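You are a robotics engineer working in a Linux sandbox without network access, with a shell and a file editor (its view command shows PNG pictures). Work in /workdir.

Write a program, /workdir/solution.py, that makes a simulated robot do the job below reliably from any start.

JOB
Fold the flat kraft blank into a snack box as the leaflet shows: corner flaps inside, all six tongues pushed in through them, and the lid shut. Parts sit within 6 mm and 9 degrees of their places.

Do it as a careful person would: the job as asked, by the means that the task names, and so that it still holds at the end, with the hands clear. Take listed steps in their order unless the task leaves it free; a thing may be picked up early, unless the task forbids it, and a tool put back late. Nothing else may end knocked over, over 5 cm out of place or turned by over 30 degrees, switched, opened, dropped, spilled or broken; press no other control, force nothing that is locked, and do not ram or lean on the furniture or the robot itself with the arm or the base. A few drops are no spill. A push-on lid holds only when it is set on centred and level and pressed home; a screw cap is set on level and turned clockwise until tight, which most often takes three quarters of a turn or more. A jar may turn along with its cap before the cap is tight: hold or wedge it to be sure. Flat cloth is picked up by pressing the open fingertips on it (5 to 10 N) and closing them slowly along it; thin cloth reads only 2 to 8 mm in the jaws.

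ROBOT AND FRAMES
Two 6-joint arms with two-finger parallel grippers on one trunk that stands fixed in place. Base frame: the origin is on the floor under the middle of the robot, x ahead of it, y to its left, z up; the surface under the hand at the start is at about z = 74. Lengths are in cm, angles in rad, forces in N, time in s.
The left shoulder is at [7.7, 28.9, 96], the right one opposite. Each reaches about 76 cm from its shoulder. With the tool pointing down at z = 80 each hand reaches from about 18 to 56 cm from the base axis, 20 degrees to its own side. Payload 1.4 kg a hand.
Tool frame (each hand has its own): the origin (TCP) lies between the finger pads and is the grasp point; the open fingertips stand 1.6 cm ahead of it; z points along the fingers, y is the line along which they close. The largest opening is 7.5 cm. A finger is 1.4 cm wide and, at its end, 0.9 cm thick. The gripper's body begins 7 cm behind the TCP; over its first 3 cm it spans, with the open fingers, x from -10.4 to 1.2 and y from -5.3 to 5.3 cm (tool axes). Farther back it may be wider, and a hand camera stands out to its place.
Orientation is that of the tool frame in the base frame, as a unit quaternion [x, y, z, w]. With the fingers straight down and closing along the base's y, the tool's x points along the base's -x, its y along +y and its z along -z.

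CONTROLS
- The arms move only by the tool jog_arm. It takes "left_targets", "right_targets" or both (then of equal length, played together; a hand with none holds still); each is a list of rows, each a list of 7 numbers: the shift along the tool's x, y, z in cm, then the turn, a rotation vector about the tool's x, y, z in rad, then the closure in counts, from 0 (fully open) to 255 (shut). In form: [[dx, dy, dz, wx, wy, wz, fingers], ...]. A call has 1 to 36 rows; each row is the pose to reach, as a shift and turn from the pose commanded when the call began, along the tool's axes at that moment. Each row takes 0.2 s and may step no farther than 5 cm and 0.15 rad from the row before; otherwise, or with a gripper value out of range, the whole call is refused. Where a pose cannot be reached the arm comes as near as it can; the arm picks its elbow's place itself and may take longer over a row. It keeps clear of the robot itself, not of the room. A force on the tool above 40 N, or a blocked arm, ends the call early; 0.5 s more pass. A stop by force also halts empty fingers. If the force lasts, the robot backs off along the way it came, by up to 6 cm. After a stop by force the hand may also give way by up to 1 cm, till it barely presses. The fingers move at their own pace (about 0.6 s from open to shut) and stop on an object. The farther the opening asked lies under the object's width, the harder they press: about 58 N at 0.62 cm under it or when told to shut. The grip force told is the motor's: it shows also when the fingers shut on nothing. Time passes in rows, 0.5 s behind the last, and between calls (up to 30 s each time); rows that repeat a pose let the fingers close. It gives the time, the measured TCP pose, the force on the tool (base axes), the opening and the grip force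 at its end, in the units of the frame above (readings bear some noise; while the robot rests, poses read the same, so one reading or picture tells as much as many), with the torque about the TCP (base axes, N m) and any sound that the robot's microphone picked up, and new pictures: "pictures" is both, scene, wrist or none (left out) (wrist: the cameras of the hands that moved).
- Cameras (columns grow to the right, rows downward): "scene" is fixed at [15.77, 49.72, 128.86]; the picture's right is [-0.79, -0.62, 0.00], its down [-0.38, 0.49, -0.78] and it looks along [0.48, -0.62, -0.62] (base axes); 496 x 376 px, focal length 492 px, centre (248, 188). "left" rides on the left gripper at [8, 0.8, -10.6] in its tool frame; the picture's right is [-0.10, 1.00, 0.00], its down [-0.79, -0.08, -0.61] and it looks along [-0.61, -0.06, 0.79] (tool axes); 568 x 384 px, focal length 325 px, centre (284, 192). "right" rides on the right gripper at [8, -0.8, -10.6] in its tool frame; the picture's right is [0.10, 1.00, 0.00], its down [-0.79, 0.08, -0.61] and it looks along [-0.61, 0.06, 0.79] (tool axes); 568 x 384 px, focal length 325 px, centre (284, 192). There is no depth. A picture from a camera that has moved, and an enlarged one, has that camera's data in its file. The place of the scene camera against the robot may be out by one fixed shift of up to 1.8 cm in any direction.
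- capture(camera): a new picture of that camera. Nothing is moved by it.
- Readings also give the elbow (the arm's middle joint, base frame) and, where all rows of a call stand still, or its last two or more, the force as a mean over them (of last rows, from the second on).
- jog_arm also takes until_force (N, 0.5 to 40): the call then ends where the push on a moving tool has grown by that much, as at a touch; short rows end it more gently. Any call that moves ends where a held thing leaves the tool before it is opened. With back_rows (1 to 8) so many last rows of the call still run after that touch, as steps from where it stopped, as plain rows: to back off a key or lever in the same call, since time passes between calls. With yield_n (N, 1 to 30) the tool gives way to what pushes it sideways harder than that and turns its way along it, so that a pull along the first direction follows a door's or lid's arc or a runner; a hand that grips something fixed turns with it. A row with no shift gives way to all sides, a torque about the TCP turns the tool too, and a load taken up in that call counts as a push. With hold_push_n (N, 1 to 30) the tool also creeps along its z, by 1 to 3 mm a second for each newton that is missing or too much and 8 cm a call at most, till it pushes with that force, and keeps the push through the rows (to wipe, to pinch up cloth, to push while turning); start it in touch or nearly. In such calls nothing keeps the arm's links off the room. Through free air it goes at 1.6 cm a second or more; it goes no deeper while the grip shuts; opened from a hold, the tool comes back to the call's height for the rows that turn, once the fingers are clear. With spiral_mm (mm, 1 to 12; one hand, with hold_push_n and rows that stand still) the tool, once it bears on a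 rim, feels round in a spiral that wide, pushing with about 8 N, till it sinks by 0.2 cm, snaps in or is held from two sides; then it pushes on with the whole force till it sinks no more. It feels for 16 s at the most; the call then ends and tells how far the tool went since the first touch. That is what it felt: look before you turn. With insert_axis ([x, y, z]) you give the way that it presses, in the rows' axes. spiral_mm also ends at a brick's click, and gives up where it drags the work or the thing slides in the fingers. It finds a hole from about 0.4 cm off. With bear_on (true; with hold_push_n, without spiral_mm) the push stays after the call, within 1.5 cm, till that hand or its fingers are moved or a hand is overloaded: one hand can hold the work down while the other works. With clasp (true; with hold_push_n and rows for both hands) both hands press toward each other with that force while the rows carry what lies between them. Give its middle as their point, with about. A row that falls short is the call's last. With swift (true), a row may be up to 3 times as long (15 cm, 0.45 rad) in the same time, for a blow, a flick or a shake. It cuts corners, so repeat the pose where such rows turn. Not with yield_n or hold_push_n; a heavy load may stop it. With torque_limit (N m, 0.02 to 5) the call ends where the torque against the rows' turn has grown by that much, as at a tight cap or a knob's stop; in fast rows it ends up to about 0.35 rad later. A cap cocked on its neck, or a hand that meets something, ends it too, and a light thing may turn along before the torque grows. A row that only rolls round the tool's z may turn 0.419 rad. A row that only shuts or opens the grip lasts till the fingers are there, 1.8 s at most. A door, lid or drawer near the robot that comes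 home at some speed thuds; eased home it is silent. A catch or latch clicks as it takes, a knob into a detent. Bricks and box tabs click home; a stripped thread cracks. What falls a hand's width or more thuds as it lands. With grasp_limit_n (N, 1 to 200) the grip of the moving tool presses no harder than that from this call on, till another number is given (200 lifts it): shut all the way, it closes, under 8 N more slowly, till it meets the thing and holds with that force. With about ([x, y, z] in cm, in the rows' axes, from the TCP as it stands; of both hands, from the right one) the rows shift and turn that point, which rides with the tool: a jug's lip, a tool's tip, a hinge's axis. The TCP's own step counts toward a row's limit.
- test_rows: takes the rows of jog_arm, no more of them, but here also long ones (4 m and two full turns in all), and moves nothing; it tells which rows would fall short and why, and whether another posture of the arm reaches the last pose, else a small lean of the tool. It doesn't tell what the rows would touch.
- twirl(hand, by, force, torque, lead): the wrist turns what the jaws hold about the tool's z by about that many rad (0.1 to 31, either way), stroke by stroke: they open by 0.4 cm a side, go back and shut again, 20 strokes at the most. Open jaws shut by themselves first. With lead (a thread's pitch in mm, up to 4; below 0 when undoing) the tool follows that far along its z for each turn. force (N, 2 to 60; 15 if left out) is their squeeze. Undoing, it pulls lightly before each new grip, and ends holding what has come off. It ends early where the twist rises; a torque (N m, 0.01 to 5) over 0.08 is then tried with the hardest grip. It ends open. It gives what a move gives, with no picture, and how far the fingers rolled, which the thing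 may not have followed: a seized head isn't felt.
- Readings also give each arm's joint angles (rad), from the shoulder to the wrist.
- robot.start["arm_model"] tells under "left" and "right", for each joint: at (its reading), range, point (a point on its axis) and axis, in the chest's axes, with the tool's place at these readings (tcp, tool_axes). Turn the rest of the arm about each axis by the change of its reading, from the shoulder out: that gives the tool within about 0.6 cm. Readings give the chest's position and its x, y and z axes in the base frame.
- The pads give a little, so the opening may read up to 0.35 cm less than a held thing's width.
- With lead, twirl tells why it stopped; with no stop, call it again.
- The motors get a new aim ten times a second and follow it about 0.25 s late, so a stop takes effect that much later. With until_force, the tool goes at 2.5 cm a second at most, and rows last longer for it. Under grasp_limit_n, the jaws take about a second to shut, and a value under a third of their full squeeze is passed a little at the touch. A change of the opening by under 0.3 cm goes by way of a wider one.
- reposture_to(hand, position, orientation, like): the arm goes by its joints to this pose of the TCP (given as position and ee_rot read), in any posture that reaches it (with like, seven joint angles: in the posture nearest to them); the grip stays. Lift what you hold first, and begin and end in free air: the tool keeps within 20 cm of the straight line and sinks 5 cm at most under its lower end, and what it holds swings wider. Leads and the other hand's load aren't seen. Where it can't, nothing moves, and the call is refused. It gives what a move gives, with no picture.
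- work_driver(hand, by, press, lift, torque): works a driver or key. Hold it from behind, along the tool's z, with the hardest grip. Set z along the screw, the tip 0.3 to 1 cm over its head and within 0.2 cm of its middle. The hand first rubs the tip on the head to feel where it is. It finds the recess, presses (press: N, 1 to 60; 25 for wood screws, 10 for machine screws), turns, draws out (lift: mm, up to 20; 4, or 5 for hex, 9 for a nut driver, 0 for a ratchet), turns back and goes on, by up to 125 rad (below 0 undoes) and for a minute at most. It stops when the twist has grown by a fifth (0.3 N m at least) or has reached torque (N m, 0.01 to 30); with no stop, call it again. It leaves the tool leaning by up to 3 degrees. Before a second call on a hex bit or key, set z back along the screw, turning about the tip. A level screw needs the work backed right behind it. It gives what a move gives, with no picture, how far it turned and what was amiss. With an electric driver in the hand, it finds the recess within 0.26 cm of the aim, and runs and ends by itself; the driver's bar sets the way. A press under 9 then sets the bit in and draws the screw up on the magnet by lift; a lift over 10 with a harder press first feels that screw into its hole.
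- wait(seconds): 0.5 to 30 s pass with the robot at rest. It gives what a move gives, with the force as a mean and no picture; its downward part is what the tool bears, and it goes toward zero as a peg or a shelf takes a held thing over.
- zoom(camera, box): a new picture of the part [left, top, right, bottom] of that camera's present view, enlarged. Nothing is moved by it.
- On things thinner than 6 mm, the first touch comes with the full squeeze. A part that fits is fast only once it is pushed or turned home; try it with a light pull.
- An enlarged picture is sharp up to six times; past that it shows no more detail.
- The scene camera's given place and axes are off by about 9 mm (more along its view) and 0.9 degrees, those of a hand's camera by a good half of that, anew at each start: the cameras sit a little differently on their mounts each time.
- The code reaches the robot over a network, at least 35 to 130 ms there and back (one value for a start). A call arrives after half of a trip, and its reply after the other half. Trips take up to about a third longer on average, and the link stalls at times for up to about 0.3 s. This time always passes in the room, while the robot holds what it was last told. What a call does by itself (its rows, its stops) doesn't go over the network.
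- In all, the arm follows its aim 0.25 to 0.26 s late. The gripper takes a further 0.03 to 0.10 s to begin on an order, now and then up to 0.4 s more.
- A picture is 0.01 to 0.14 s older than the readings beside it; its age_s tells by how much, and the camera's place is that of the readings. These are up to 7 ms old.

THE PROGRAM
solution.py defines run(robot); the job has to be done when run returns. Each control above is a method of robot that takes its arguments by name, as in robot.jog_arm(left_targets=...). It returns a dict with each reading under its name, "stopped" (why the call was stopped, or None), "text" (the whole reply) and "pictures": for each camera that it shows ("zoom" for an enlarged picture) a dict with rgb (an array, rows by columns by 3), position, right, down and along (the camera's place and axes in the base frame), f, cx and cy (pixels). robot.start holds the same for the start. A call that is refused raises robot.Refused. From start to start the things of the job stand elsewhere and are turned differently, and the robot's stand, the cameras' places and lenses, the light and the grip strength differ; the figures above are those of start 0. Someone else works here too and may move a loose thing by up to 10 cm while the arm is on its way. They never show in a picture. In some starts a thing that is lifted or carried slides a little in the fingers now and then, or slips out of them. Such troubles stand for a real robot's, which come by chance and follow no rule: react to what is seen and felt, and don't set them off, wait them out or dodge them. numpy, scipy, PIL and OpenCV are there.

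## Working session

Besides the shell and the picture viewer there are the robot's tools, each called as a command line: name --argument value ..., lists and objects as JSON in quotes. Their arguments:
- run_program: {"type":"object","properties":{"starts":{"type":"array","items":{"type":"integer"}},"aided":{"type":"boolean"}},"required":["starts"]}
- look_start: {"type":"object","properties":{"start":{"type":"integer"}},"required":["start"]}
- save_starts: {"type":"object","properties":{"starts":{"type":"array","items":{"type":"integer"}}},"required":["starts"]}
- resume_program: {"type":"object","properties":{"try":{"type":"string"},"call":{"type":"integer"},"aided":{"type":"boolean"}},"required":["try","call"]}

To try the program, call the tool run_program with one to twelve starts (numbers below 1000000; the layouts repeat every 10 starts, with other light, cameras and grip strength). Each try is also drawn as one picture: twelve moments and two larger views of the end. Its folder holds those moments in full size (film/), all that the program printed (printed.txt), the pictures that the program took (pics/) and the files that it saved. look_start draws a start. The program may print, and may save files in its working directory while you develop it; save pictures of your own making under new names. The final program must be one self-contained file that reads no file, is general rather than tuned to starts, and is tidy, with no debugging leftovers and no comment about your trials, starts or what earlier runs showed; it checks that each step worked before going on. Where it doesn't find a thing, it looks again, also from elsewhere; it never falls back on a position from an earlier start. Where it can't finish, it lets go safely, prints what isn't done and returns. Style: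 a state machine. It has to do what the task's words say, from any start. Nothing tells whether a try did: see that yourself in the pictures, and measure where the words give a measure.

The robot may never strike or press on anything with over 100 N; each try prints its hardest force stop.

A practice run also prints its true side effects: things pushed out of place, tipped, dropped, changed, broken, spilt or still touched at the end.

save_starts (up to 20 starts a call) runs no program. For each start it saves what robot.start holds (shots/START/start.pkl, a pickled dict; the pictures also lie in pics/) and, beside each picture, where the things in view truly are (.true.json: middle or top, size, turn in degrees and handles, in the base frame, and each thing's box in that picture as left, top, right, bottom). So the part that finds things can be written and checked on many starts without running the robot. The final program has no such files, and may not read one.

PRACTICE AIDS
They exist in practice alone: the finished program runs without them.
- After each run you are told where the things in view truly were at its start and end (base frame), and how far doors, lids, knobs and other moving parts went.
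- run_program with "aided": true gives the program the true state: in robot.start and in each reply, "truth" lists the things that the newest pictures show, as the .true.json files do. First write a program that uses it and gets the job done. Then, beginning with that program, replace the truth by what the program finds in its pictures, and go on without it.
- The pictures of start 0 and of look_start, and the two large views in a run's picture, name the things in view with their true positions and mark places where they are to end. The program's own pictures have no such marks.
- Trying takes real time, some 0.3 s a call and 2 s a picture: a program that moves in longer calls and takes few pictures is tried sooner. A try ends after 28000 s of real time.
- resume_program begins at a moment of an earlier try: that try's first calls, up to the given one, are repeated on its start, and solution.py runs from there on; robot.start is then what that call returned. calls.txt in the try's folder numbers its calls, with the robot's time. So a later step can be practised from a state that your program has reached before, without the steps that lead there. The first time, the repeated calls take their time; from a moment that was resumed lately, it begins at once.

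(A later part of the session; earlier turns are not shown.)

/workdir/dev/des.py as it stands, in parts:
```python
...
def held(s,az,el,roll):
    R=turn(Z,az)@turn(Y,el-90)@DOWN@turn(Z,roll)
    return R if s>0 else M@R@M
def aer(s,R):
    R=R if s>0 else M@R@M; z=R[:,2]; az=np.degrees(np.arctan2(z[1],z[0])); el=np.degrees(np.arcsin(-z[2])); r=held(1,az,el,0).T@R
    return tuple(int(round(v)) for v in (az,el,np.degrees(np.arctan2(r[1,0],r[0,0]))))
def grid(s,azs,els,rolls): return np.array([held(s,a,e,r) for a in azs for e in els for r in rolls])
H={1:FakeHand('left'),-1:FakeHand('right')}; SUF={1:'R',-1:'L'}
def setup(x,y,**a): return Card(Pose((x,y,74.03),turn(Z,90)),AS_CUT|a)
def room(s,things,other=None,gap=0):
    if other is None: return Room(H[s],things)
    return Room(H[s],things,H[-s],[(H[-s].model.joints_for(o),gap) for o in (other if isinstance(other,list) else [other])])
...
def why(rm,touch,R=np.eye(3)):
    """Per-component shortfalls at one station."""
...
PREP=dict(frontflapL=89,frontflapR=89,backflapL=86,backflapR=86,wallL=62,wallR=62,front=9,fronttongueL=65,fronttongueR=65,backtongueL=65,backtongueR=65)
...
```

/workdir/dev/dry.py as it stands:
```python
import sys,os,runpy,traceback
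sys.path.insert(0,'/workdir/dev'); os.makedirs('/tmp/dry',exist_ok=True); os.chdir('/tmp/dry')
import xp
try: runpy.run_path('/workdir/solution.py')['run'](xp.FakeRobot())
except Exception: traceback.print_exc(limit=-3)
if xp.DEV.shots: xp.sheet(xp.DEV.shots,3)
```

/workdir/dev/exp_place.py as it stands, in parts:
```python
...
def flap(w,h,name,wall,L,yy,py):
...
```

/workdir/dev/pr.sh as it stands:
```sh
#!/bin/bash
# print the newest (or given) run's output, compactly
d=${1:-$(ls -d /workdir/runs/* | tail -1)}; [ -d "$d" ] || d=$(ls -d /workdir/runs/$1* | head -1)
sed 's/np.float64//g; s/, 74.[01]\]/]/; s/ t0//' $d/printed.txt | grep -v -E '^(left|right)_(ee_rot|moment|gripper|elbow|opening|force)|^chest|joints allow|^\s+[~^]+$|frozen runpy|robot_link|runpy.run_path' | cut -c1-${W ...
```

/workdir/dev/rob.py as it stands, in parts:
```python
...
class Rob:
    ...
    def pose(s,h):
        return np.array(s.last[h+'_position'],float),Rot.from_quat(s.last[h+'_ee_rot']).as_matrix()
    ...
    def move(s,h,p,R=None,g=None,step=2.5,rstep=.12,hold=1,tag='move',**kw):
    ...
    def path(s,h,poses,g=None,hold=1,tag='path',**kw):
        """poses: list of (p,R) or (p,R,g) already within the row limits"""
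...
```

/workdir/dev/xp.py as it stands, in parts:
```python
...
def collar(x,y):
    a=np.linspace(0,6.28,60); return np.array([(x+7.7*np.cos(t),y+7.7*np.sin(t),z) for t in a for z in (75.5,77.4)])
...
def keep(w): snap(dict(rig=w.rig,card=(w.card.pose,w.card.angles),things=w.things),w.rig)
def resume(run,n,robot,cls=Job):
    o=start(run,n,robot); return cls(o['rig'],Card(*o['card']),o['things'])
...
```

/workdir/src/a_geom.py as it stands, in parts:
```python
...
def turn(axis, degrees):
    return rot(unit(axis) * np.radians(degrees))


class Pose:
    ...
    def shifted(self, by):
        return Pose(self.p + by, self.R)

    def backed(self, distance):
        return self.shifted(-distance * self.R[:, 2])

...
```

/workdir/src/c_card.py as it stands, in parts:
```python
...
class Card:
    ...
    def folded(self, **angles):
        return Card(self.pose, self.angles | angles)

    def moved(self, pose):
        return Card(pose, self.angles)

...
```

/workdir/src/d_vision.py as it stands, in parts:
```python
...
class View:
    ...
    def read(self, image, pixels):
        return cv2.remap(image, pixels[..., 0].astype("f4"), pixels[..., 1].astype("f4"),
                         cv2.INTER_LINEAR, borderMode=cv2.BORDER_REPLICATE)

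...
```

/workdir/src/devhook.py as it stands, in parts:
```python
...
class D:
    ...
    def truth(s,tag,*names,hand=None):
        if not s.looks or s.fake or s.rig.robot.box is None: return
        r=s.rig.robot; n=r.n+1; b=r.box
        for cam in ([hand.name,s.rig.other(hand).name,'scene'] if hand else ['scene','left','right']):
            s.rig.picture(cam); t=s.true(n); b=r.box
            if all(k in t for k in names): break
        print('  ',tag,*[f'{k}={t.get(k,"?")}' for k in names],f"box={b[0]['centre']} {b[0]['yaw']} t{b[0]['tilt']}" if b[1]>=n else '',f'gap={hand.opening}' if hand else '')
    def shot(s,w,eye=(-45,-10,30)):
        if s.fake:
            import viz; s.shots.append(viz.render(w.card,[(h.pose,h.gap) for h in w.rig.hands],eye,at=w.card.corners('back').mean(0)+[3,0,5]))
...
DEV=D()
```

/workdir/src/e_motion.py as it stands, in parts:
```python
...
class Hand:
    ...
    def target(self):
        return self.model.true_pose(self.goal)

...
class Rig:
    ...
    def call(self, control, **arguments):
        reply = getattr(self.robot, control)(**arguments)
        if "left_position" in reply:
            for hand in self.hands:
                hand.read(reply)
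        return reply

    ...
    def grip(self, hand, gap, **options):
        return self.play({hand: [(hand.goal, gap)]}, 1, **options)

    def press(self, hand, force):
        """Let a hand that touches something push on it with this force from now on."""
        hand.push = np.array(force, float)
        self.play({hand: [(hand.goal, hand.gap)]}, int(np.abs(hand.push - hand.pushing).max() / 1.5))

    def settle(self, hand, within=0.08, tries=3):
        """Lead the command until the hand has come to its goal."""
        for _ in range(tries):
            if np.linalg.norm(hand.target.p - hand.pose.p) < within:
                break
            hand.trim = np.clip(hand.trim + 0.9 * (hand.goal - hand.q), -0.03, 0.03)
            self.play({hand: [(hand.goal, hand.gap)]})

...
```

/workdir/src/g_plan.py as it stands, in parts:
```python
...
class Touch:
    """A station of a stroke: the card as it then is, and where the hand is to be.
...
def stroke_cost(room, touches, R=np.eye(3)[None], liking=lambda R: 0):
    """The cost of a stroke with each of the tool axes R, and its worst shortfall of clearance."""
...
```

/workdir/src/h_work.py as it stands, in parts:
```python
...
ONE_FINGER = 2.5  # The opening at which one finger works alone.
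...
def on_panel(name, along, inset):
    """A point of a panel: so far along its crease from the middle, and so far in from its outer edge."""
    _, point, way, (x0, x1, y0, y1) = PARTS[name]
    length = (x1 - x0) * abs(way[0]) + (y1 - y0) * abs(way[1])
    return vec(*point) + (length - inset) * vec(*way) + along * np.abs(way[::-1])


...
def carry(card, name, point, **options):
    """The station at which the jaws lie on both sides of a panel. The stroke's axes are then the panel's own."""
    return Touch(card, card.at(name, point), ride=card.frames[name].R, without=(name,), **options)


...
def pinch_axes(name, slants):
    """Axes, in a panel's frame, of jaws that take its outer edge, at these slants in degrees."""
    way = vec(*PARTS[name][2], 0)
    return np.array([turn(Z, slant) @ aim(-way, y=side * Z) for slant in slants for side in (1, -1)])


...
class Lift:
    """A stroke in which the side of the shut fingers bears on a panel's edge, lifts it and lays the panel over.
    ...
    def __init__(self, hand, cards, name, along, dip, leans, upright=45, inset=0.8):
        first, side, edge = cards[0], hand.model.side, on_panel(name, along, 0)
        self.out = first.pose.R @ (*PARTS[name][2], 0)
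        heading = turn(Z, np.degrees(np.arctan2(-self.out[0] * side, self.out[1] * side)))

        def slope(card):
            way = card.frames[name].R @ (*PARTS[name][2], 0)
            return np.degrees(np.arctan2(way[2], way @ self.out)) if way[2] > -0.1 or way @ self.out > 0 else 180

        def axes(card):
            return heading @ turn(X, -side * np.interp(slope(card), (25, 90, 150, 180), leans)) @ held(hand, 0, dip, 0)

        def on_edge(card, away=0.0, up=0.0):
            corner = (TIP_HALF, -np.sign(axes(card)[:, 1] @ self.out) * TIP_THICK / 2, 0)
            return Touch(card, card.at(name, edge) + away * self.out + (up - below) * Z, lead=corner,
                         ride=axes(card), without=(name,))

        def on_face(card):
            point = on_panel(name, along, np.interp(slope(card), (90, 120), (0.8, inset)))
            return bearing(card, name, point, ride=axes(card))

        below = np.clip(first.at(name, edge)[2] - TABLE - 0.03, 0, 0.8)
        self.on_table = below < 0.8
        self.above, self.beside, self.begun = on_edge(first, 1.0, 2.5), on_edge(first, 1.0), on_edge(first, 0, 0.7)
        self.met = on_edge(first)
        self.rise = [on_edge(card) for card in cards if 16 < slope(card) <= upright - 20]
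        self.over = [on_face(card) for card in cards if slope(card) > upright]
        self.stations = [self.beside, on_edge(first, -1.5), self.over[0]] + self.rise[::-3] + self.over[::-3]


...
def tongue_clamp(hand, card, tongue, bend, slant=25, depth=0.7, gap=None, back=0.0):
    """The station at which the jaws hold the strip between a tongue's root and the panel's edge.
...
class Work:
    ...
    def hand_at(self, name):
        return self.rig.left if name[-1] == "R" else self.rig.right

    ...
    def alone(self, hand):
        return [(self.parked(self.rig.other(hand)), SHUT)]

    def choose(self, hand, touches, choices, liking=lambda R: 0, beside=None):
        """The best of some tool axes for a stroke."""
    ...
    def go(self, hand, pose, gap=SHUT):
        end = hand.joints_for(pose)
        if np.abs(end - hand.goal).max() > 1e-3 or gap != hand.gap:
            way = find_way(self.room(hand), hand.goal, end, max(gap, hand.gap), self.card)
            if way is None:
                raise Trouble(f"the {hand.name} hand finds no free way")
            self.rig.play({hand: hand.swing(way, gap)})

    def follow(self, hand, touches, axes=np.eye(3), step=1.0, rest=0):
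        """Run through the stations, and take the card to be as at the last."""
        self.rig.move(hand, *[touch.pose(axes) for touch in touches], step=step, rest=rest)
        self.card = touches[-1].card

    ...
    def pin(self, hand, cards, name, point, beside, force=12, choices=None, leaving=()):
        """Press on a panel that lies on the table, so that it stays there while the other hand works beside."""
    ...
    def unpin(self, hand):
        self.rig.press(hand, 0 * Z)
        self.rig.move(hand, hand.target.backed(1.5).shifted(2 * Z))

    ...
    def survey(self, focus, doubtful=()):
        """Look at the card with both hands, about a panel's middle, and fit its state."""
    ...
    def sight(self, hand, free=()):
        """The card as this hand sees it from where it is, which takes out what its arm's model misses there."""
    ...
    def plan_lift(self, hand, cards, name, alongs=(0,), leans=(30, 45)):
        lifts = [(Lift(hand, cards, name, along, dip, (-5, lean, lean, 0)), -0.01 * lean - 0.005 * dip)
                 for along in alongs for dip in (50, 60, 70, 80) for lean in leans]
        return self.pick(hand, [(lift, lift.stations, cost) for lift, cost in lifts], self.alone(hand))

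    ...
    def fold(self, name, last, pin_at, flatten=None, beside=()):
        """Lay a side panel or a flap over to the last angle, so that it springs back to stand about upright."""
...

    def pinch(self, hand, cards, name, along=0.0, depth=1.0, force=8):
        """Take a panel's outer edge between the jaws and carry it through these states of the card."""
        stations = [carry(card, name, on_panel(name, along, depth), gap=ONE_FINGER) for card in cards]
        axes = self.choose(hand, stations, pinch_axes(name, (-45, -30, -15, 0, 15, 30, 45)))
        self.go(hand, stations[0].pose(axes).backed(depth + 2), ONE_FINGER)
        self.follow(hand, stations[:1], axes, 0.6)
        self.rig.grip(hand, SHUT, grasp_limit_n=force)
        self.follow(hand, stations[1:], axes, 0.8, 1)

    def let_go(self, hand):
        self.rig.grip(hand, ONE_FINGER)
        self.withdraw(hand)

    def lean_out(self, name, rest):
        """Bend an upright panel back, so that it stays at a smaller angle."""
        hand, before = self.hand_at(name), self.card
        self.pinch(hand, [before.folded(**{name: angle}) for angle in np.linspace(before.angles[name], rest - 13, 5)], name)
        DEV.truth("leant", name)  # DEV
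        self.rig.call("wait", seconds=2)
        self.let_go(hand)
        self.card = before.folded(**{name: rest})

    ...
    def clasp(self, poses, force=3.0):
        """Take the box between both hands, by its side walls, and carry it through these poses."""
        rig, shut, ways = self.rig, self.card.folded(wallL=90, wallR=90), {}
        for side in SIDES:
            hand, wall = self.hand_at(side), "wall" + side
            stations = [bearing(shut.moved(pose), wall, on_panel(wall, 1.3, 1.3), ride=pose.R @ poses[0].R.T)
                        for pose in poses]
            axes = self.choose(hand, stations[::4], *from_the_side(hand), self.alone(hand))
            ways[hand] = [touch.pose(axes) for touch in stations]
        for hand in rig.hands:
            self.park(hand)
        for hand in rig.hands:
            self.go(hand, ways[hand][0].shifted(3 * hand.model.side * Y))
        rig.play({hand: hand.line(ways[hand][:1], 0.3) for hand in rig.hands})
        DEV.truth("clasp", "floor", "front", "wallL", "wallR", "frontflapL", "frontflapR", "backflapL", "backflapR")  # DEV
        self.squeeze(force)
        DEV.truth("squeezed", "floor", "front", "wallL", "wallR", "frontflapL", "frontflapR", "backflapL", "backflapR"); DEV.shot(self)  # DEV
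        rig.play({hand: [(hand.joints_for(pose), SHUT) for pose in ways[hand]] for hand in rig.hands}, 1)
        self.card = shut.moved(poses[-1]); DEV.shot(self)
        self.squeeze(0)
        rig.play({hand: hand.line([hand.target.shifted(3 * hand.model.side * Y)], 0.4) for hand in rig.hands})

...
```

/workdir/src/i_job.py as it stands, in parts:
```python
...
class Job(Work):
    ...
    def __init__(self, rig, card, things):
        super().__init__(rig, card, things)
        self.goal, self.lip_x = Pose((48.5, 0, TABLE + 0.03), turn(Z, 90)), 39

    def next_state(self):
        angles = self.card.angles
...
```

View /workdir/runs/058_start7/seen_618.png

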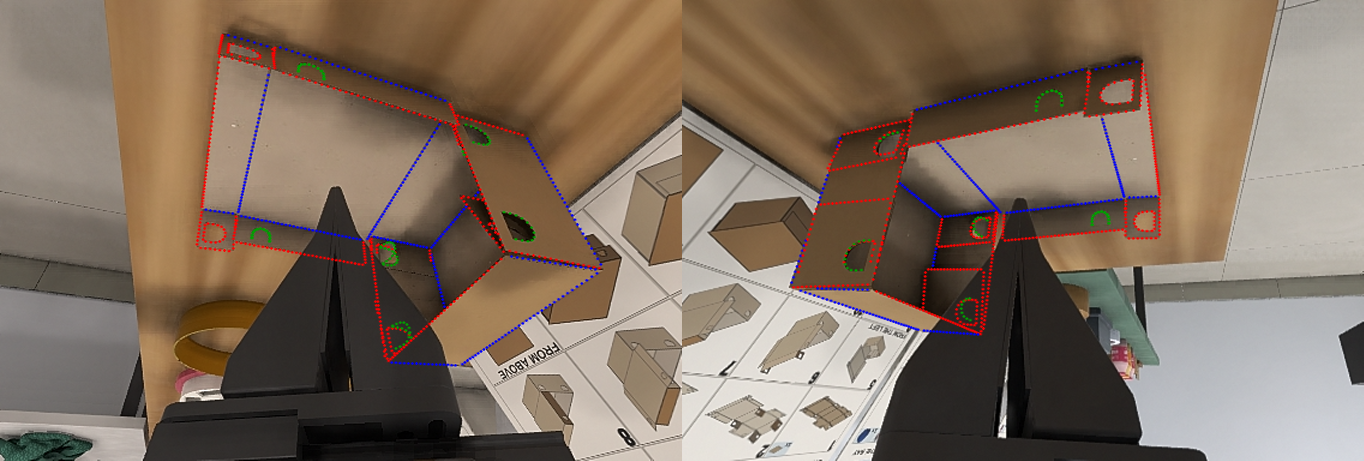

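View /workdir/runs/058_start7/film.png

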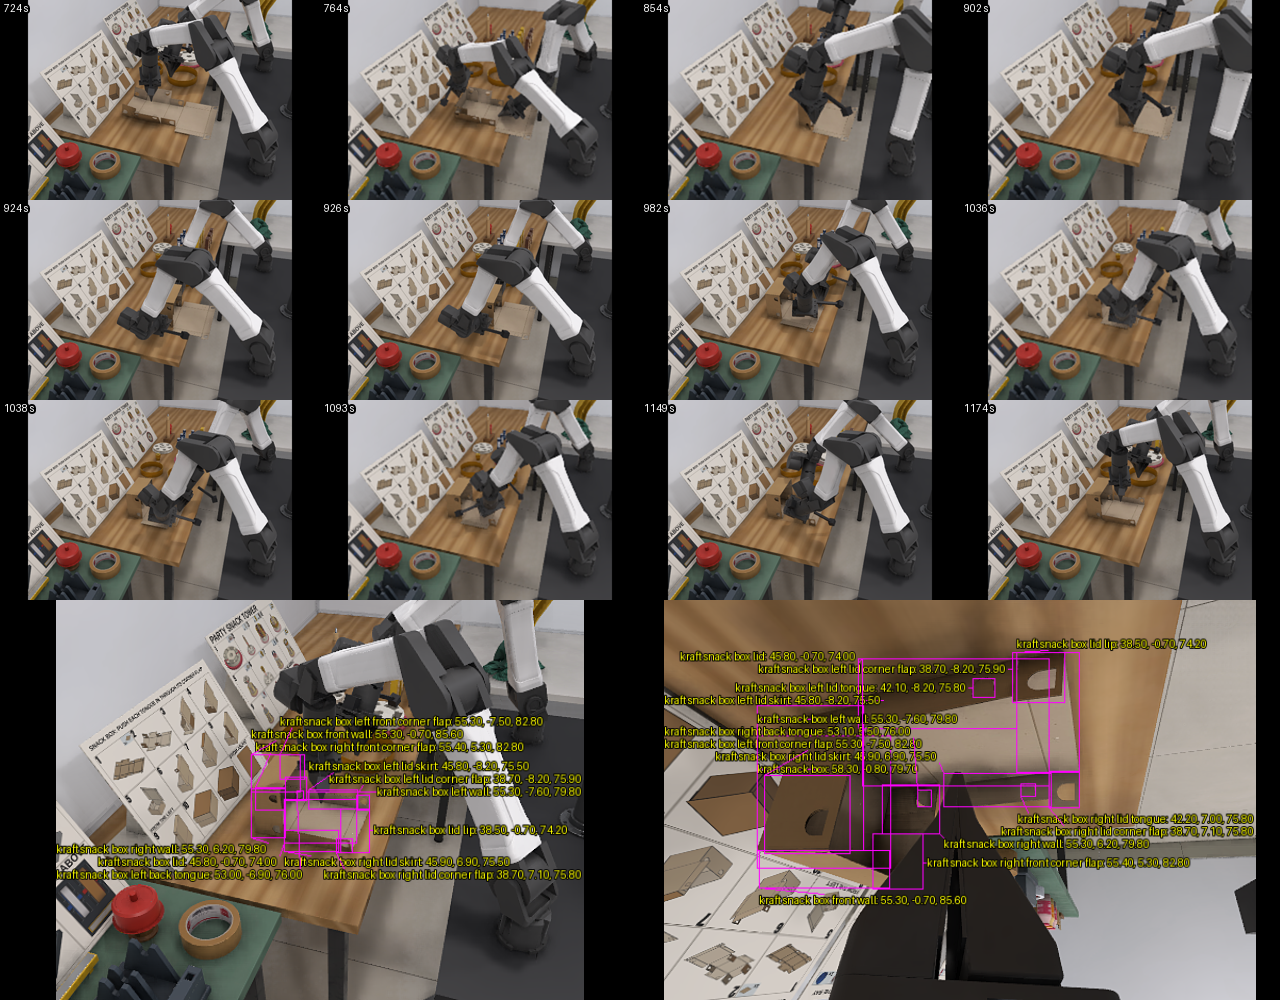

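View /workdir/start0/pics/000_scene.png

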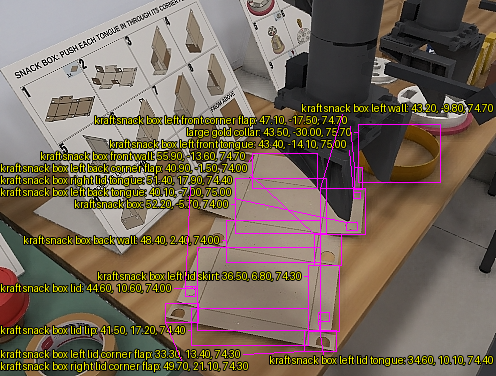

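```bash
cd /workdir; for r in 036 037 038 039 040 041 042 043 044 045 047 048 049 051; do echo "== $r"; W=130 dev/pr.sh $r | grep -i -E 'tongue' | grep -v SEEN | head -24; done | head -230
```

```text
== 036
== 037
== 038
== 039
front=90.0 frontflapR=90.2 wallR=90.4 fronttongueR=37.8 box=[41.8, 0.6] 95.0 [ 1.94 -1.39 -0.39]
0 front=90.3 frontflapR=90.2 wallR=90.4 fronttongueR=78.9 box=[41.8, 0.6] 95.0 t1 [ 3.09 -2.69 -0.63] [11.94 -4.3  -0.09]
0.25 front=90.1 frontflapR=90.2 wallR=90.4 fronttongueR=77.4 box=[41.8, 0.6] 95.0 [ 3.17 -2.96 -0.65] [11.85 -4.3   0.1 ]
0.5 front=90.1 frontflapR=90.2 wallR=90.4 fronttongueR=76.9 box=[41.8, 0.6] 95.0 [ 3.31 -2.78  0.07] [11.75 -4.33  0.4 ]
0.75 front=90.0 frontflapR=90.2 wallR=90.2 fronttongueR=75.6 box=[41.8, 0.6] 95.0 [ 2.35 -2.16  0.74] [11.63 -4.35  0.65]
1 front=90.0 frontflapR=90.1 wallR=90.4 fronttongueR=75.8 box=[41.8, 0.6] 95.0 [ 2.14 -1.63  0.93] [11.58 -4.3   0.96]
1.25 front=90.0 frontflapR=90.3 wallR=90.4 fronttongueR=75.8 box=[41.8, 0.6] 95.0 [ 2.68 -2.62  0.68] [11.52 -4.25  1.07]
1.5 front=90.0 frontflapR=90.5 wallR=90.4 fronttongueR=75.7 box=[41.8, 0.6] 95.0 [ 2.93 -3.78  0.59] [11.53 -4.27  1.14]
1.8 front=90.0 frontflapR=91.3 wallR=90.4 fronttongueR=76.1 box=[41.9, 0.6] 95.0 [ 3.24 -5.18  0.39] [11.53 -4.27  1.21]
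2.1 front=90.0 frontflapR=92.2 wallR=90.4 fronttongueR=76.2 box=[41.9, 0.6] 95.0 [ 3.76 -6.77 -0.16] [11.52 -4.25  1.26]
front=90.0 frontflapR=90.2 wallR=90.4 fronttongueR=42.4 box=[41.9, 0.6] 95.0
== 040
0 front=89.9 frontflapR=90.1 wallR=89.2 fronttongueR=23.7 backtongueR=33.8 box=[42.0, 0.2] 94.0 [ 3.92 -1.2   2.58] [11.39  4.16  
0.3 front=90.0 frontflapR=90.1 wallR=89.2 fronttongueR=23.7 backtongueR=50.7 box=[42.0, 0.2] 94.0 [ 3.58 -1.    2.29] [11.43  4.11
0.6 front=90.0 frontflapR=90.1 wallR=89.2 fronttongueR=23.7 backtongueR=62.8 box=[42.0, 0.2] 94.0 [ 3.98 -1.34  1.57] [11.46  4.1 
-1 front=89.9 frontflapR=90.1 wallR=89.2 fronttongueR=23.7 backtongueR=31.0 box=[42.0, 0.2] 94.0 [2.84 0.24 4.67] [11.41  3.97 -0.
1.0 front=90.0 frontflapR=90.1 wallR=89.2 fronttongueR=23.7 backtongueR=66.8 box=[42.0, 0.3] 94.0 [ 2.02 -0.07  4.01] [11.37  3.95
-1.5 front=90.0 frontflapR=90.1 wallR=89.2 fronttongueR=23.7 backtongueR=34.1 box=[42.0, 0.3] 94.0 [ 3.66 -0.24  4.32] [11.4   3.9
== 041
front=89.8 frontflapR=90.1 wallR=89.2 fronttongueR=23.7 backtongueR=-0.0 box=[42.0, 0.2] 94.0
free front=88.0 frontflapR=90.1 wallR=89.2 fronttongueR=23.7 backtongueR=-0.0 box=[42.0, 0.2] 94.0
later front=88.0 frontflapR=90.1 wallR=89.2 fronttongueR=23.7 backtongueR=-0.0 box=[42.0, 0.2] 94.0
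-0.3 front=88.0 frontflapR=90.1 wallR=89.2 fronttongueR=23.7 backtongueR=-0.0 box=[41.9, 0.2] 94.0 [-0.16  0.64  1.31]
0 front=88.0 frontflapR=90.1 wallR=89.2 fronttongueR=23.7 backtongueR=-0.0 box=[41.9, 0.2] 94.0 [-0.05  0.68  0.97]
0.5 front=88.0 frontflapR=90.1 wallR=89.2 fronttongueR=23.7 backtongueR=-0.0 box=[41.9, 0.2] 94.0 [0.06 1.32 0.89]
1 front=88.0 frontflapR=89.6 wallR=88.9 fronttongueR=23.5 backtongueR=-0.0 box=[41.9, 0.2] 94.0 [0.38 1.75 1.09]
1.5 front=51.1 frontflapR=89.0 wallR=67.5 fronttongueR=23.6 backtongueR=-0.0 box=[41.9, 0.2] 94.0 [-0.06  0.58  0.84]
2 front=51.1 frontflapR=89.0 wallR=67.5 fronttongueR=23.5 backtongueR=-0.0 box=[41.9, 0.2] 94.0 [-0.28  0.79  1.02]
2.5 front=51.1 frontflapR=89.0 wallR=67.5 fronttongueR=23.5 backtongueR=-0.0 box=[41.9, 0.2] 94.0 [0.48 0.36 0.26]
3 front=51.0 frontflapR=89.0 wallR=64.5 fronttongueR=23.5 backtongueR=-0.0 box=[41.9, 0.2] 94.0 [-1.05  0.95  1.63]
4 front=51.0 frontflapR=89.0 wallR=57.0 fronttongueR=23.5 backtongueR=-0.0 box=[41.9, 0.2] 94.0 [-0.62  0.34  1.37]
front=51.0 frontflapR=89.0 wallR=57.0 fronttongueR=23.5 backtongueR=-0.0 box=[41.9, 0.2] 94.0 [ 0.32 -0.58 -0.15]
== 042
== 043
poke fronttongueR (array([-0.3]), array([-1.28]))
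   100 wallR=102.2 fronttongueR=0.3 frontflapR=101.9 box=[42.2, 1.1] 94.0 [11.71 -3.9   0.21]
   120 wallR=125.5 fronttongueR=2.4 frontflapR=125.6 box=[42.2, 1.1] 94.0 [11.9  -3.95  0.67]
   140 wallR=146.5 fronttongueR=15.1 frontflapR=147.4 box=[42.2, 1.1] 94.0 [11.87 -3.9   0.89]
   152 wallR=160.7 fronttongueR=26.6 frontflapR=161.6 box=[42.2, 1.1] 94.0 [12.07 -3.92  1.13]
   152 wallR=167.3 fronttongueR=29.2 frontflapR=160.6 box=[42.2, 1.1] 94.0 [12.08 -3.93  1.8 ]
   back wallR=102.2 fronttongueR=12.7 frontflapR=91.4 box=[42.2, 1.1] 94.0 [11.73 -3.99  0.92]
   out wallR=100.4 fronttongueR=12.7 frontflapR=89.4 box=[42.2, 1.1] 94.0 [11.7  -3.89 -1.47]
poke backtongueR (array([-0.01]), array([-0.04]))
   100 wallR=103.6 backtongueR=-0.0 frontflapR=89.4 box=[42.2, 1.1] 94.0 [11.67  3.99  0.18]
   120 wallR=127.0 backtongueR=3.0 frontflapR=89.4 box=[42.2, 1.1] 94.0 [11.62  3.97  0.67]
   140 wallR=151.5 backtongueR=6.7 frontflapR=89.4 box=[42.2, 1.1] 94.0 [11.89  3.88  1.03]
   152 wallR=167.6 backtongueR=4.7 frontflapR=89.4 box=[42.2, 1.1] 94.0 [12.18  3.93  1.3 ]
   152 wallR=172.0 backtongueR=15.4 frontflapR=89.4 box=[42.2, 1.1] 94.0 [12.25  3.88  1.94]
   back wallR=103.2 backtongueR=3.4 frontflapR=89.4 box=[42.2, 1.1] 94.0 [11.62  3.88  0.89]
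   out wallR=102.8 backtongueR=3.4 frontflapR=89.4 box=[42.2, 1.1] 94.0 [11.72  3.8  -1.52]
== 044
crease fronttongueR [((-43, 42, -59), (array([-0.3]), array([-1.46]))), ((-53, 21, -77), (array([0.41]), array([0.12])))]
   clamped wallR=86.5 fronttongueR=70.2 frontflapR=90.1 box=[42.2, 1.1] 94.0 [12.05 -4.24  0.22] [12.02 -4.1   0.24] 0.44 0.64
   0.33 wallR=97.0 fronttongueR=91.1 frontflapR=96.7 box=[42.2, 1.1] 94.0 [12.24 -4.33  0.06] [12.02 -4.1   0.34] 0.6 0.84
   0.66 wallR=109.3 fronttongueR=108.6 frontflapR=109.2 box=[42.2, 1.1] 94.0 [12.2  -4.34  0.22] [12.02 -4.1   0.38] 0.71 0.91
   1 wallR=119.8 fronttongueR=129.8 frontflapR=119.8 box=[42.2, 1.1] 94.0 [12.53 -4.33  0.53] [12.02 -4.1   0.37] 0.72 0.9
   settled wallR=125.5 fronttongueR=135.3 frontflapR=125.7 box=[42.2, 1.1] 94.0 [11.97 -4.34  0.51] [12.02 -4.1   0.37] 0.71 0.9
   back wallR=100.9 fronttongueR=105.4 frontflapR=100.7 box=[42.1, 1.1] 94.0 [12.06 -4.21  0.39] [12.02 -4.1   0.33] 0.66 0.82
   out wallR=87.8 fronttongueR=108.6 frontflapR=90.2 box=[42.1, 1.1] 95.0 [14.18 -2.91  0.22] [12.02 -4.1   0.33] 1.43 0.82
crease backtongueR [((-85, 51, -90), (array([-0.3]), array([-2.16]))), ((-85, 25, -90), (array([-0.2]), array([-0.67])))]
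   clamped wallR=85.6 backtongueR=64.5 frontflapR=90.1 box=[42.1, 1.1] 95.0 [11.66  3.94  0.1 ] [11.67  3.9   0.24] 0.45 0.64
   0.33 wallR=95.9 backtongueR=86.3 frontflapR=95.6 box=[42.1, 1.1] 95.0 [11.83  3.92 -0.01] [11.67  3.9   0.34] 0.61 0.84
   0.66 wallR=109.7 backtongueR=106.7 frontflapR=109.6 box=[42.1, 1.1] 95.0 [11.77  3.85  0.15] [11.67  3.9   0.38] 0.7 0.91
   1 wallR=120.1 backtongueR=125.9 frontflapR=120.2 box=[42.1, 1.1] 94.0 [11.99  3.86  0.45] [11.67  3.9   0.37] 0.74 0.9
   settled wallR=123.3 backtongueR=129.0 frontflapR=123.5 box=[42.2, 1.1] 94.0 [11.7   3.82  0.43] [11.67  3.9   0.37] 0.7 0.9
   back wallR=99.8 backtongueR=98.4 frontflapR=99.5 box=[42.2, 1.1] 94.0 [11.67  3.74  0.28] [11.67  3.9   0.33] 0.65 0.82
   out wallR=87.3 backtongueR=103.4 frontflapR=90.2 box=[42.2, 1.1] 94.0 [14.15  3.9   0.32] [11.67  3.9   0.33] 1.37 0.82
== 045
== 047
   clamped wallR=62.3 fronttongueR=? box=[46.4, 0.1] 90.0 gap=0.04
   swept wallR=97.8 fronttongueR=? box=[46.5, 0.1] 89.0 gap=0.63
   out wallR=88.0 fronttongueR=87.7 box=[46.4, 0.1] 91.0 gap=1.62
   clamped wallR=70.4 backtongueR=25.2 box=[46.4, 0.1] 91.0 gap=0.19
   swept wallR=105.1 backtongueR=95.6 box=[46.4, 0.1] 91.0 gap=0.68
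   out wallR=93.1 backtongueR=87.6 box=[46.3, 0.1] 92.0 gap=1.58
   clamped wallL=63.1 fronttongueL=? box=[46.3, 0.2] 93.0 gap=0.02
   swept wallL=84.3 fronttongueL=78.4 box=[46.5, 1.3] 94.0 gap=0.53
   out wallL=78.9 fronttongueL=72.0 box=[46.4, 1.2] 94.0 gap=1.64
   clamped wallL=63.6 backtongueL=7.7 box=[46.4, 1.3] 94.0 gap=0.02
   swept wallL=106.0 backtongueL=71.1 box=[46.5, 1.4] 94.0 gap=0.74
   out wallL=87.5 backtongueL=64.7 box=[46.3, 1.3] 93.0 gap=1.59
== 048
fronttongueR 3 38 0.7 25
backtongueR 0 38 0.7 25
== 049
== 051
   swept wallR=87.6 fronttongueR=89.2 box=[46.5, 0.0] 90.0 gap=0.58
   ruled wallR=76.0 fronttongueR=45.6 box=[46.5, 0.0] 90.0 gap=3.05
   swept wallR=92.6 backtongueR=105.0 box=[46.5, 0.0] 90.0 gap=0.67
   ruled wallR=75.7 backtongueR=49.2 box=[46.5, 0.0] 90.0 gap=2.98
   gauge fronttongueR 64 18.75
   gauge backtongueR 67 17.26
   swept wallL=87.6 fronttongueL=89.1 box=[46.5, 0.1] 91.0 gap=0.6
   ruled wallL=75.2 fronttongueL=? box=[46.5, 0.1] 91.0 gap=2.95
   swept wallL=88.8 backtongueL=85.6 box=[46.5, 0.1] 91.0 gap=0.6
   ruled wallL=76.9 backtongueL=46.9 box=[46.5, 0.1] 91.0 gap=2.95
   gauge fronttongueL 60 18.65
   gauge backtongueL 64 11.99
```

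```bash
cd /workdir; python3 - <<'E'
import re
s=open('src/h_work.py').read()
old=s[s.index("        heading = turn(Z, np.degrees(np.arctan2(-self.out[0] * side"):s.index("        def slope(card):")]
new='''        crease = np.cross(Z, self.out)
        ahead = crease * np.sign(crease @ (1, -side, 0))
        heading = np.c_[ahead, np.cross(Z, ahead), Z]

'''
s=s.replace(old,new)
s=s.replace("return heading @ turn(X, -side * np.interp(slope(card), (25, 90, 150, 180), leans)) @ held(hand, 0, dip, 0)","return turn(crease, np.interp(slope(card), (25, 90, 150, 180), leans)) @ heading @ held(hand, 0, dip, 0)")
s=s.replace("self.card = shut.moved(poses[-1]); DEV.shot(self)","self.card = shut.moved(poses[-1])")
open('src/h_work.py','w').write(s)
E
cat > /tmp/s1.py <<'E'
import sys; sys.path.insert(0,'/workdir/dev')
from des import *
BODY=PREP|dict(floor=89,front=89,wallL=90,wallR=90)
for lipx,y in ((39,0),(39,6),(43.4,9),(43.4,0)):
    c=setup(lipx+23.9,y,**BODY|dict(lidflapL=92,lidflapR=92,skirtL=88,skirtR=88,lip=90)); th=collar(43.5,y-30)
    print('lip',lipx,y)
    for s in (1,-1):
        rm=room(s,th); t='lidtongue'+SUF[s]
        for slant in (-30,0,25,35,45):
            out=[]
            for bend in (35,42,50,58,66):
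                st=[tongue_clamp(H[s],c,t,bend,slant,0.55)]
                st[0].without=('skirt'+SUF[s],'lidflap'+SUF[s])
                cc,w=stroke_cost(rm,st); out.append(f'{bend}:{cc[0]:.1f}/{w[0]:.1f}')
            print('  ',s,slant,*out, why(rm,tongue_clamp(H[s],c,t,45,slant,.55)))
E
python3 /tmp/s1.py
```

```text
lip 39 0
   1 -30 35:inf/inf 42:inf/inf 50:inf/inf 58:inf/inf 66:inf/inf unreachable
   1 0 35:0.4/0.1 42:-0.3/-1.1 50:-0.3/-1.2 58:-0.2/-0.7 66:1.7/0.5 spare=0.75 j4 all=-0.24
   1 25 35:-0.2/-0.8 42:-0.2/-0.8 50:-0.2/-0.8 58:-0.1/-0.2 66:2.9/0.9 spare=0.72 j2 lidflapR=-0.05 all=-0.05
   1 35 35:-0.2/-0.7 42:-0.2/-0.7 50:-0.2/-0.7 58:0.9/0.3 66:8.8/2.5 spare=0.58 j2 lidflapR=0.12 all=0.12
   1 45 35:1.1/0.3 42:1.9/0.6 50:3.8/1.1 58:inf/inf 66:inf/inf spare=0.34 j3 lidflapR=0.12 table=0.69 all=0.69
   -1 -30 35:inf/inf 42:inf/inf 50:inf/inf 58:inf/inf 66:inf/inf unreachable
   -1 0 35:0.4/0.1 42:-0.3/-1.1 50:-0.3/-1.2 58:-0.2/-0.7 66:1.7/0.5 spare=0.75 j4 all=-0.24
   -1 25 35:-0.2/-0.8 42:-0.2/-0.8 50:-0.2/-0.8 58:-0.0/-0.1 66:5.3/1.6 spare=0.72 j2 lidflapL=-0.05 all=-0.05
   -1 35 35:-0.2/-0.7 42:-0.2/-0.7 50:-0.2/-0.7 58:0.9/0.3 66:8.8/2.5 spare=0.58 j2 lidflapL=0.12 all=0.12
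   -1 45 35:1.1/0.3 42:1.9/0.6 50:3.8/1.1 58:inf/inf 66:inf/inf spare=0.34 j3 lidflapL=0.12 table=0.69 all=0.69
lip 39 6
   1 -30 35:inf/inf 42:inf/inf 50:inf/inf 58:inf/inf 66:inf/inf unreachable
   1 0 35:0.4/0.1 42:-0.3/-1.1 50:-0.3/-1.2 58:-0.2/-0.7 66:1.7/0.5 spare=0.72 j4 all=-0.24
   1 25 35:-0.2/-0.8 42:-0.2/-0.8 50:-0.2/-0.8 58:-0.1/-0.2 66:2.9/0.9 spare=0.69 j2 lidflapR=-0.05 all=-0.05
   1 35 35:-0.2/-0.7 42:-0.2/-0.7 50:-0.2/-0.7 58:0.5/0.2 66:5.9/1.7 spare=0.53 j2 lidflapR=0.12 all=0.12
   1 45 35:1.1/0.3 42:1.9/0.6 50:4.1/1.2 58:inf/inf 66:inf/inf spare=0.32 j3 lidflapR=0.12 table=0.69 all=0.69
   -1 -30 35:inf/inf 42:inf/inf 50:inf/inf 58:inf/inf 66:inf/inf unreachable
   -1 0 35:0.4/0.1 42:-0.3/-1.1 50:-0.3/-1.2 58:-0.2/-0.7 66:1.7/0.5 spare=0.79 j4 all=-0.24
   -1 25 35:-0.2/-0.8 42:-0.2/-0.8 50:-0.2/-0.8 58:-0.0/-0.1 66:5.3/1.6 spare=0.81 j2 lidflapL=-0.05 all=-0.05
   -1 35 35:-0.2/-0.7 42:-0.2/-0.7 50:-0.2/-0.7 58:0.5/0.2 66:8.2/2.4 spare=0.67 j3 lidflapL=0.12 all=0.12
   -1 45 35:1.1/0.3 42:1.9/0.6 50:2.8/0.9 58:8.2/2.3 66:inf/inf spare=0.42 j3 lidflapL=0.12 table=0.69 all=0.69
lip 43.4 9
   1 -30 35:inf/inf 42:inf/inf 50:inf/inf 58:inf/inf 66:inf/inf unreachable
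   1 0 35:0.4/0.1 42:-0.3/-1.1 50:-0.3/-1.2 58:-0.2/-0.7 66:1.7/0.5 spare=0.72 j4 all=-0.24
   1 25 35:-0.2/-0.8 42:-0.2/-0.8 50:-0.2/-0.8 58:-0.1/-0.2 66:2.9/0.9 spare=0.82 j4 lidflapR=-0.05 all=-0.05
   1 35 35:-0.2/-0.7 42:-0.2/-0.7 50:-0.2/-0.7 58:0.5/0.2 66:3.9/1.2 spare=0.72 j2 lidflapR=0.12 all=0.12
   1 45 35:1.1/0.3 42:1.9/0.6 50:2.8/0.9 58:3.6/1.1 66:9.3/2.6 spare=0.51 j3 lidflapR=0.12 table=0.69 all=0.69
   -1 -30 35:inf/inf 42:inf/inf 50:inf/inf 58:inf/inf 66:inf/inf unreachable
   -1 0 35:0.4/0.1 42:-0.3/-1.1 50:-0.3/-1.2 58:-0.2/-0.7 66:1.7/0.5 spare=0.80 j4 all=-0.24
   -1 25 35:-0.2/-0.8 42:-0.2/-0.8 50:-0.2/-0.8 58:-0.1/-0.2 66:2.9/0.9 spare=1.06 j2 lidflapL=-0.05 all=-0.05
   -1 35 35:-0.2/-0.7 42:-0.2/-0.7 50:-0.2/-0.7 58:0.5/0.2 66:4.7/1.4 spare=0.82 j3 lidflapL=0.12 all=0.12
   -1 45 35:1.1/0.3 42:1.9/0.6 50:2.8/0.9 58:3.6/1.1 66:7.7/2.2 spare=0.59 j3 lidflapL=0.12 table=0.69 all=0.69
lip 43.4 0
   1 -30 35:inf/inf 42:inf/inf 50:inf/inf 58:inf/inf 66:inf/inf unreachable
   1 0 35:0.4/0.1 42:-0.3/-1.1 50:-0.3/-1.2 58:-0.2/-0.7 66:1.7/0.5 spare=0.74 j4 all=-0.24
   1 25 35:-0.2/-0.8 42:-0.2/-0.8 50:-0.2/-0.8 58:-0.1/-0.2 66:2.9/0.9 spare=0.92 j2 lidflapR=-0.05 all=-0.05
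   1 35 35:-0.2/-0.7 42:-0.2/-0.7 50:-0.2/-0.7 58:0.5/0.2 66:3.9/1.2 spare=0.77 j2 lidflapR=0.12 all=0.12
   1 45 35:1.1/0.3 42:1.9/0.6 50:2.8/0.9 58:4.5/1.3 66:inf/inf spare=0.49 j3 lidflapR=0.12 table=0.69 all=0.69
   -1 -30 35:inf/inf 42:inf/inf 50:inf/inf 58:inf/inf 66:inf/inf unreachable
   -1 0 35:0.4/0.1 42:-0.3/-1.1 50:-0.3/-1.2 58:-0.2/-0.7 66:1.7/0.5 spare=0.74 j4 all=-0.24
   -1 25 35:-0.2/-0.8 42:-0.2/-0.8 50:-0.2/-0.8 58:-0.1/-0.2 66:2.9/0.9 spare=0.92 j2 lidflapL=-0.05 all=-0.05
   -1 35 35:-0.2/-0.7 42:-0.2/-0.7 50:-0.2/-0.7 58:0.5/0.2 66:4.7/1.4 spare=0.77 j2 lidflapL=0.12 all=0.12
   -1 45 35:1.1/0.3 42:1.9/0.6 50:2.8/0.9 58:4.5/1.3 66:inf/inf spare=0.49 j3 lidflapL=0.12 table=0.69 all=0.69/workdir/src/h_work.py:119: RuntimeWarning: divide by zero encountered in scalar divide
  short, long = depth * np.tan(np.radians(slant)), depth / np.tan(np.radians(slant))
```

```bash
cd /workdir; python3 - <<'E'
s=open('src/h_work.py').read()
old=s[s.index("    def pinch(self, hand, cards"):s.index("    def let_go(self, hand):")]
new='''    def pinch_stroke(self, hand, cards, name, along=0.0, depth=1.0, gap=ONE_FINGER, beside=None):
        stations = [carry(card, name, on_panel(name, along, depth), gap=gap) for card in cards]
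        return stations, self.choose(hand, stations, pinch_axes(name, range(-45, 46, 15)), beside=beside)

    def pinch(self, hand, stations, axes, force=8):
        """Take a panel's outer edge between the jaws and carry it through these stations."""
        self.go(hand, stations[0].pose(axes).backed(3.2), stations[0].gap)
        self.follow(hand, stations[:1], axes, 0.6)
        self.rig.grip(hand, SHUT, grasp_limit_n=force)
        self.follow(hand, stations[1:] or stations, axes, 0.8, 1)

'''
s=s.replace(old,new)
s=s.replace('''        self.pinch(hand, [before.folded(**{name: angle}) for angle in np.linspace(before.angles[name], rest - 13, 5)], name)
''','''        cards = [before.folded(**{name: angle}) for angle in np.linspace(before.angles[name], rest - 13, 5)]
        self.pinch(hand, *self.pinch_stroke(hand, cards, name))
''')
open('src/h_work.py','w').write(s)
s=open('src/i_job.py').read()
s+='''
    def set_lid_flap(self, flap):
        self.set_upright(flap, 93, (-2 * SIDES[flap[-1]], 25.3), "lip")

    def set_skirt(self, skirt):
        self.set_upright(skirt, min(88, self.card.angles["lidflap" + skirt[-1]] - 5), (-2.5 * SIDES[skirt[-1]], 19))

    def set_upright(self, name, rest, pin_at, flatten=None):
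        """Fold a panel of the lid, or bend it back, so that it stays at an angle."""
        hand, angle = self.hand_at(name), self.card.angles[name]
        other = self.rig.other(hand)
        if angle < rest:
            last = (rest + 40) / 0.83 if angle < 60 else self.laid.get(name, 152) + (rest + 1 - angle) / 0.83
            self.laid[name] = min(last, 174)
            self.fold(name, self.laid[name], pin_at, flatten)
        else:
            stations, axes = self.pinch_stroke(hand, [self.card.folded(**{name: a}) for a in (angle, rest - 13)], name,
                                               beside=self.alone(hand))
            self.pin(other, [self.card], "lid", (pin_at[0], 20), [(touch.pose(axes), touch.gap) for touch in stations])
            self.lean_out(name, rest)
        self.unpin(other)
        self.survey("lid", [name, "lip"])

    def raise_lip(self, _):
        """Lift the lip, so that its flaps pass inside the skirts."""
        hand, before = self.rig.right, self.card
        cards = [before.folded(lip=angle) for angle in np.linspace(before.angles["lip"], 92, 12)]
        lift = self.plan_lift(hand, cards, "lip", (-1.5, 0, 1.5), (0, 10, 20))
        self.pin(self.rig.left, [before, cards[-1]], "lid", (3, 18.5), [(touch.pose(), SHUT) for touch in lift.stations])
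        self.lift(hand, lift)
        self.follow(hand, lift.over[1:], step=0.5, rest=1)
        self.rig.settle(hand)
        DEV.truth("over", "lip", "lidflapL", "lidflapR", "skirtL", "skirtR"); DEV.shot(self)  # DEV
        self.rig.call("wait", seconds=4)
        self.follow(hand, lift.over[::-1])
        self.card = before.folded(lip=40)
        self.rig.move(hand, hand.target.shifted(1.5 * lift.out + 2 * Z))
        self.unpin(self.rig.left)
        self.survey("lid", ["lip"])

    def hold_lip(self, side):
        hand = self.hand_at(side)
        holder, start = self.rig.other(hand), max(self.card.angles["lip"], 68)
        cards = [self.card.folded(lip=angle) for angle in np.linspace(start, 90.5, 4)]
        clamps = [(tongue_clamp(hand, cards[-1], "lidtongue" + side, bend, 33, 0.5, back=back).pose(), ONE_FINGER)
                  for bend, back in ((40, 2.5), (55, 0))]
        stations, axes = self.pinch_stroke(holder, cards, "lip", -3 * SIDES[side], 1.3, 4.5, clamps)
        self.pin(hand, [self.card], "lid", (3 * SIDES[side], 18.5), [(touch.pose(axes), touch.gap) for touch in stations])
        self.pinch(holder, stations, axes, 25)
        self.rig.press(holder, -3 * Z)
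        self.unpin(hand)
'''
s=s.replace('''turn(Z, 90)), 39
''','''turn(Z, 90)), 39
        self.laid = {}
''')
open('src/i_job.py','w').write(s)
E
cat > solution.py <<'E'
import sys
sys.path.insert(0,'/workdir/dev')
from xp import *
def run(robot):
    w=resume('058_start7',618,robot); DEV.verbose=DEV.fake
    w.survey('lid',[])
    for _ in range(7):
        a=w.card.angles
        todo=[(w.set_lid_flap,'lidflap'+n) for n in 'LR' if not 89<=a['lidflap'+n]<=97]+[(w.set_skirt,'skirt'+n) for n in 'LR' if not 82<=a['skirt'+n]<=a['lidflap'+n]-3]
        if not todo: break
        print('STATE',todo[0][1],round(a[todo[0][1]],1)); todo[0][0](todo[0][1]); keep(w)
    w.raise_lip(None); keep(w)
    w.hold_lip('R'); DEV.shot(w)
    DEV.truth('held',"lip", "lidflapL", "lidflapR", "skirtL", "skirtR")
    h=w.rig.left
    w.go(h,tongue_clamp(h,w.card,'lidtongueR',40,33,.5,gap=ONE_FINGER,back=2.5).pose(),ONE_FINGER); w.rig.settle(h); DEV.shot(w)
    keep(w)
    w.sight(h,['skirtR'])
E
python3 dev/dry.py
```

```text
   choose L (-65, 78, 0) -0.3/-4.5
   choose R (-65, 62, 0) -0.1/-3.2
STATE lidflapL 83.0
   pick R (-28, 43, -37) -0.7/-0.6
   choose L (-75, 65, -60) -0.2/-0.8
   edge 0 0.0 0.0
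   risen 0.0 0.0
   choose L (-65, 78, 0) -0.3/-4.5
   choose R (-65, 62, 0) -0.1/-3.2
SNAP dry call 646 
STATE lidflapL 99.2
   choose R (10, 49, 14) -0.3/-1.8
   choose L (-45, 55, -60) -0.1/-0.3
   choose R (10, 49, 14) -0.2/-0.7
   choose L (-65, 78, 0) -0.3/-4.5
   choose R (-65, 62, 0) -0.1/-3.2
SNAP dry call 665 
STATE lidflapR 80.1
   pick L (-67, 63, -69) -0.7/-0.0
   choose R (-90, 65, -90) -0.0/-0.1
   edge 0 0.0 0.0
   risen 0.0 0.0
   choose L (-65, 78, 0) -0.3/-4.5
   choose R (-65, 62, 0) -0.1/-3.2
SNAP dry call 687 
STATE lidflapR 102.0
   choose L (49, 74, 50) -0.3/-1.1
   choose R (-60, 45, -60) 1.7/0.5
   choose L (23, 62, 26) -0.3/-1.5
   choose L (-65, 78, 0) -0.3/-4.5
   choose R (-65, 62, 0) -0.1/-3.2
SNAP dry call 706 
STATE skirtL 91.4
   choose R (1, 45, 2) -0.1/-0.2
   choose L (-45, 55, -30) -0.1/-0.3
   choose R (1, 45, 2) -0.1/-0.2
   choose L (-65, 78, 0) -0.3/-4.5
   choose R (-65, 62, 0) -0.1/-3.2
SNAP dry call 725 
   pick R (-117, 79, -27) -0.9/-0.8
   choose L (-90, 35, -90) 5.3/1.6
   edge 3 0.0 0.0
   begun 0.0 0.0
   risen 0.0 0.0
   choose L (-65, 78, 0) -0.3/-4.5
   choose R (-65, 62, 0) -0.1/-3.2
SNAP dry call 748 
   choose R (-36, 64, 57) -0.3/-0.9
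   choose L (-60, 35, -60) 4.2/1.3
SNAP dry call 760 
```

```bash
cd /workdir; cat > /tmp/s2.py <<'E'
import sys; sys.path.insert(0,'/workdir/dev')
from des import *
BODY=PREP|dict(floor=89,front=89,wallL=90,wallR=90)
for lipx,y in ((39,0),(43.4,9)):
    c=setup(lipx+23.9,y,**BODY|dict(lidflapL=92,lidflapR=92,skirtL=88,skirtR=88,lip=6)); th=collar(43.5,y-30)
    cards=[c.folded(lip=a) for a in np.linspace(6,92,12)]
    print('lip',lipx,y)
    for s in (-1,1):
        res=[]
        for along,dip,lean in product((0,2*s,4*s),(50,60,70,80),(0,15,30)):
            L=Lift(H[s],cards,'lip',along,dip,(-5,lean,lean,0))
            cc,w=stroke_cost(room(s,th),L.stations)
            if cc[0]<0.3:
                rm=room(-s,th,[t.pose() for t in L.stations])
                ch=grid(-s,range(-90,1,15),(35,45,55,65,75),range(-120,121,30))
                best=[]
                for pt in ((-4*s,21),(-4*s,18),(-2*s,21),(-5.5*s,22),(-2*s,18)):
                    st=[Touch(k,k.at('lid',pt,.03),Z) for k in (cards[0],cards[-1])]
                    c2,w2=stroke_cost(rm,st,ch); i=c2.argmin(); best.append((round(c2[i],1),pt,aer(-s,ch[i])))
                res.append((round(cc[0]+min(best)[0],1),along,dip,lean,round(w[0],1),min(best)))
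        for r in sorted(res)[:6]: print('  ',s,str(r).replace('np.float64',''))
E
time python3 /tmp/s2.py
```

```text
lip 39 0
   -1 ((2.0), -2, 50, 30, (0.0), ((1.9), (4, 18), (-45, 55, -60)))
   -1 ((2.2), -4, 60, 30, (0.1), ((1.9), (4, 18), (-45, 55, -60)))
   -1 ((2.7), 0, 50, 0, (-0.6), ((2.9), (4, 18), (-45, 45, -60)))
   -1 ((2.7), 0, 50, 15, (-0.6), ((2.9), (4, 18), (-45, 45, -60)))
   -1 ((2.7), 0, 50, 30, (-0.6), ((2.9), (4, 18), (-45, 45, -60)))
   -1 ((3.0), -4, 80, 0, (-0.8), ((3.3), (5.5, 22), (-90, 35, -90)))
   1 ((2.0), 2, 50, 30, (0.0), ((1.9), (-4, 18), (-45, 55, -60)))
   1 ((2.2), 4, 60, 30, (0.1), ((1.9), (-4, 18), (-45, 55, -60)))
   1 ((2.7), 0, 50, 0, (-0.6), ((2.9), (-4, 18), (-45, 45, -60)))
   1 ((2.7), 0, 50, 15, (-0.6), ((2.9), (-4, 18), (-45, 45, -60)))
   1 ((2.7), 0, 50, 30, (-0.6), ((2.9), (-4, 18), (-45, 45, -60)))
   1 ((3.0), 2, 80, 0, (-0.8), ((3.3), (-5.5, 22), (-90, 35, -90)))
lip 43.4 9
   -1 ((2.0), -2, 50, 30, (0.0), ((1.9), (4, 18), (-45, 55, -60)))
   -1 ((2.2), -4, 60, 30, (0.1), ((1.9), (4, 18), (-45, 55, -60)))
   -1 ((2.7), 0, 50, 0, (-0.6), ((2.9), (4, 18), (-45, 45, -60)))
   -1 ((2.7), 0, 50, 15, (-0.6), ((2.9), (4, 18), (-45, 45, -60)))
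   -1 ((2.7), 0, 50, 30, (-0.6), ((2.9), (4, 18), (-45, 45, -60)))
   -1 ((3.0), -4, 80, 0, (-0.8), ((3.3), (5.5, 22), (-90, 35, -90)))
   1 ((2.0), 2, 50, 30, (0.0), ((1.9), (-4, 18), (-45, 55, -60)))
   1 ((2.2), 4, 60, 30, (0.1), ((1.9), (-4, 18), (-45, 55, -60)))
   1 ((2.7), 0, 50, 0, (-0.6), ((2.9), (-4, 18), (-45, 45, -60)))
   1 ((2.7), 0, 50, 15, (-0.6), ((2.9), (-4, 18), (-45, 45, -60)))
   1 ((2.7), 0, 50, 30, (-0.6), ((2.9), (-4, 18), (-45, 45, -60)))
   1 ((3.0), 2, 80, 0, (-0.8), ((3.3), (-5.5, 22), (-90, 35, -90)))
real	1m44.600s
user	1m27.901s
sys	0m16.856s
```

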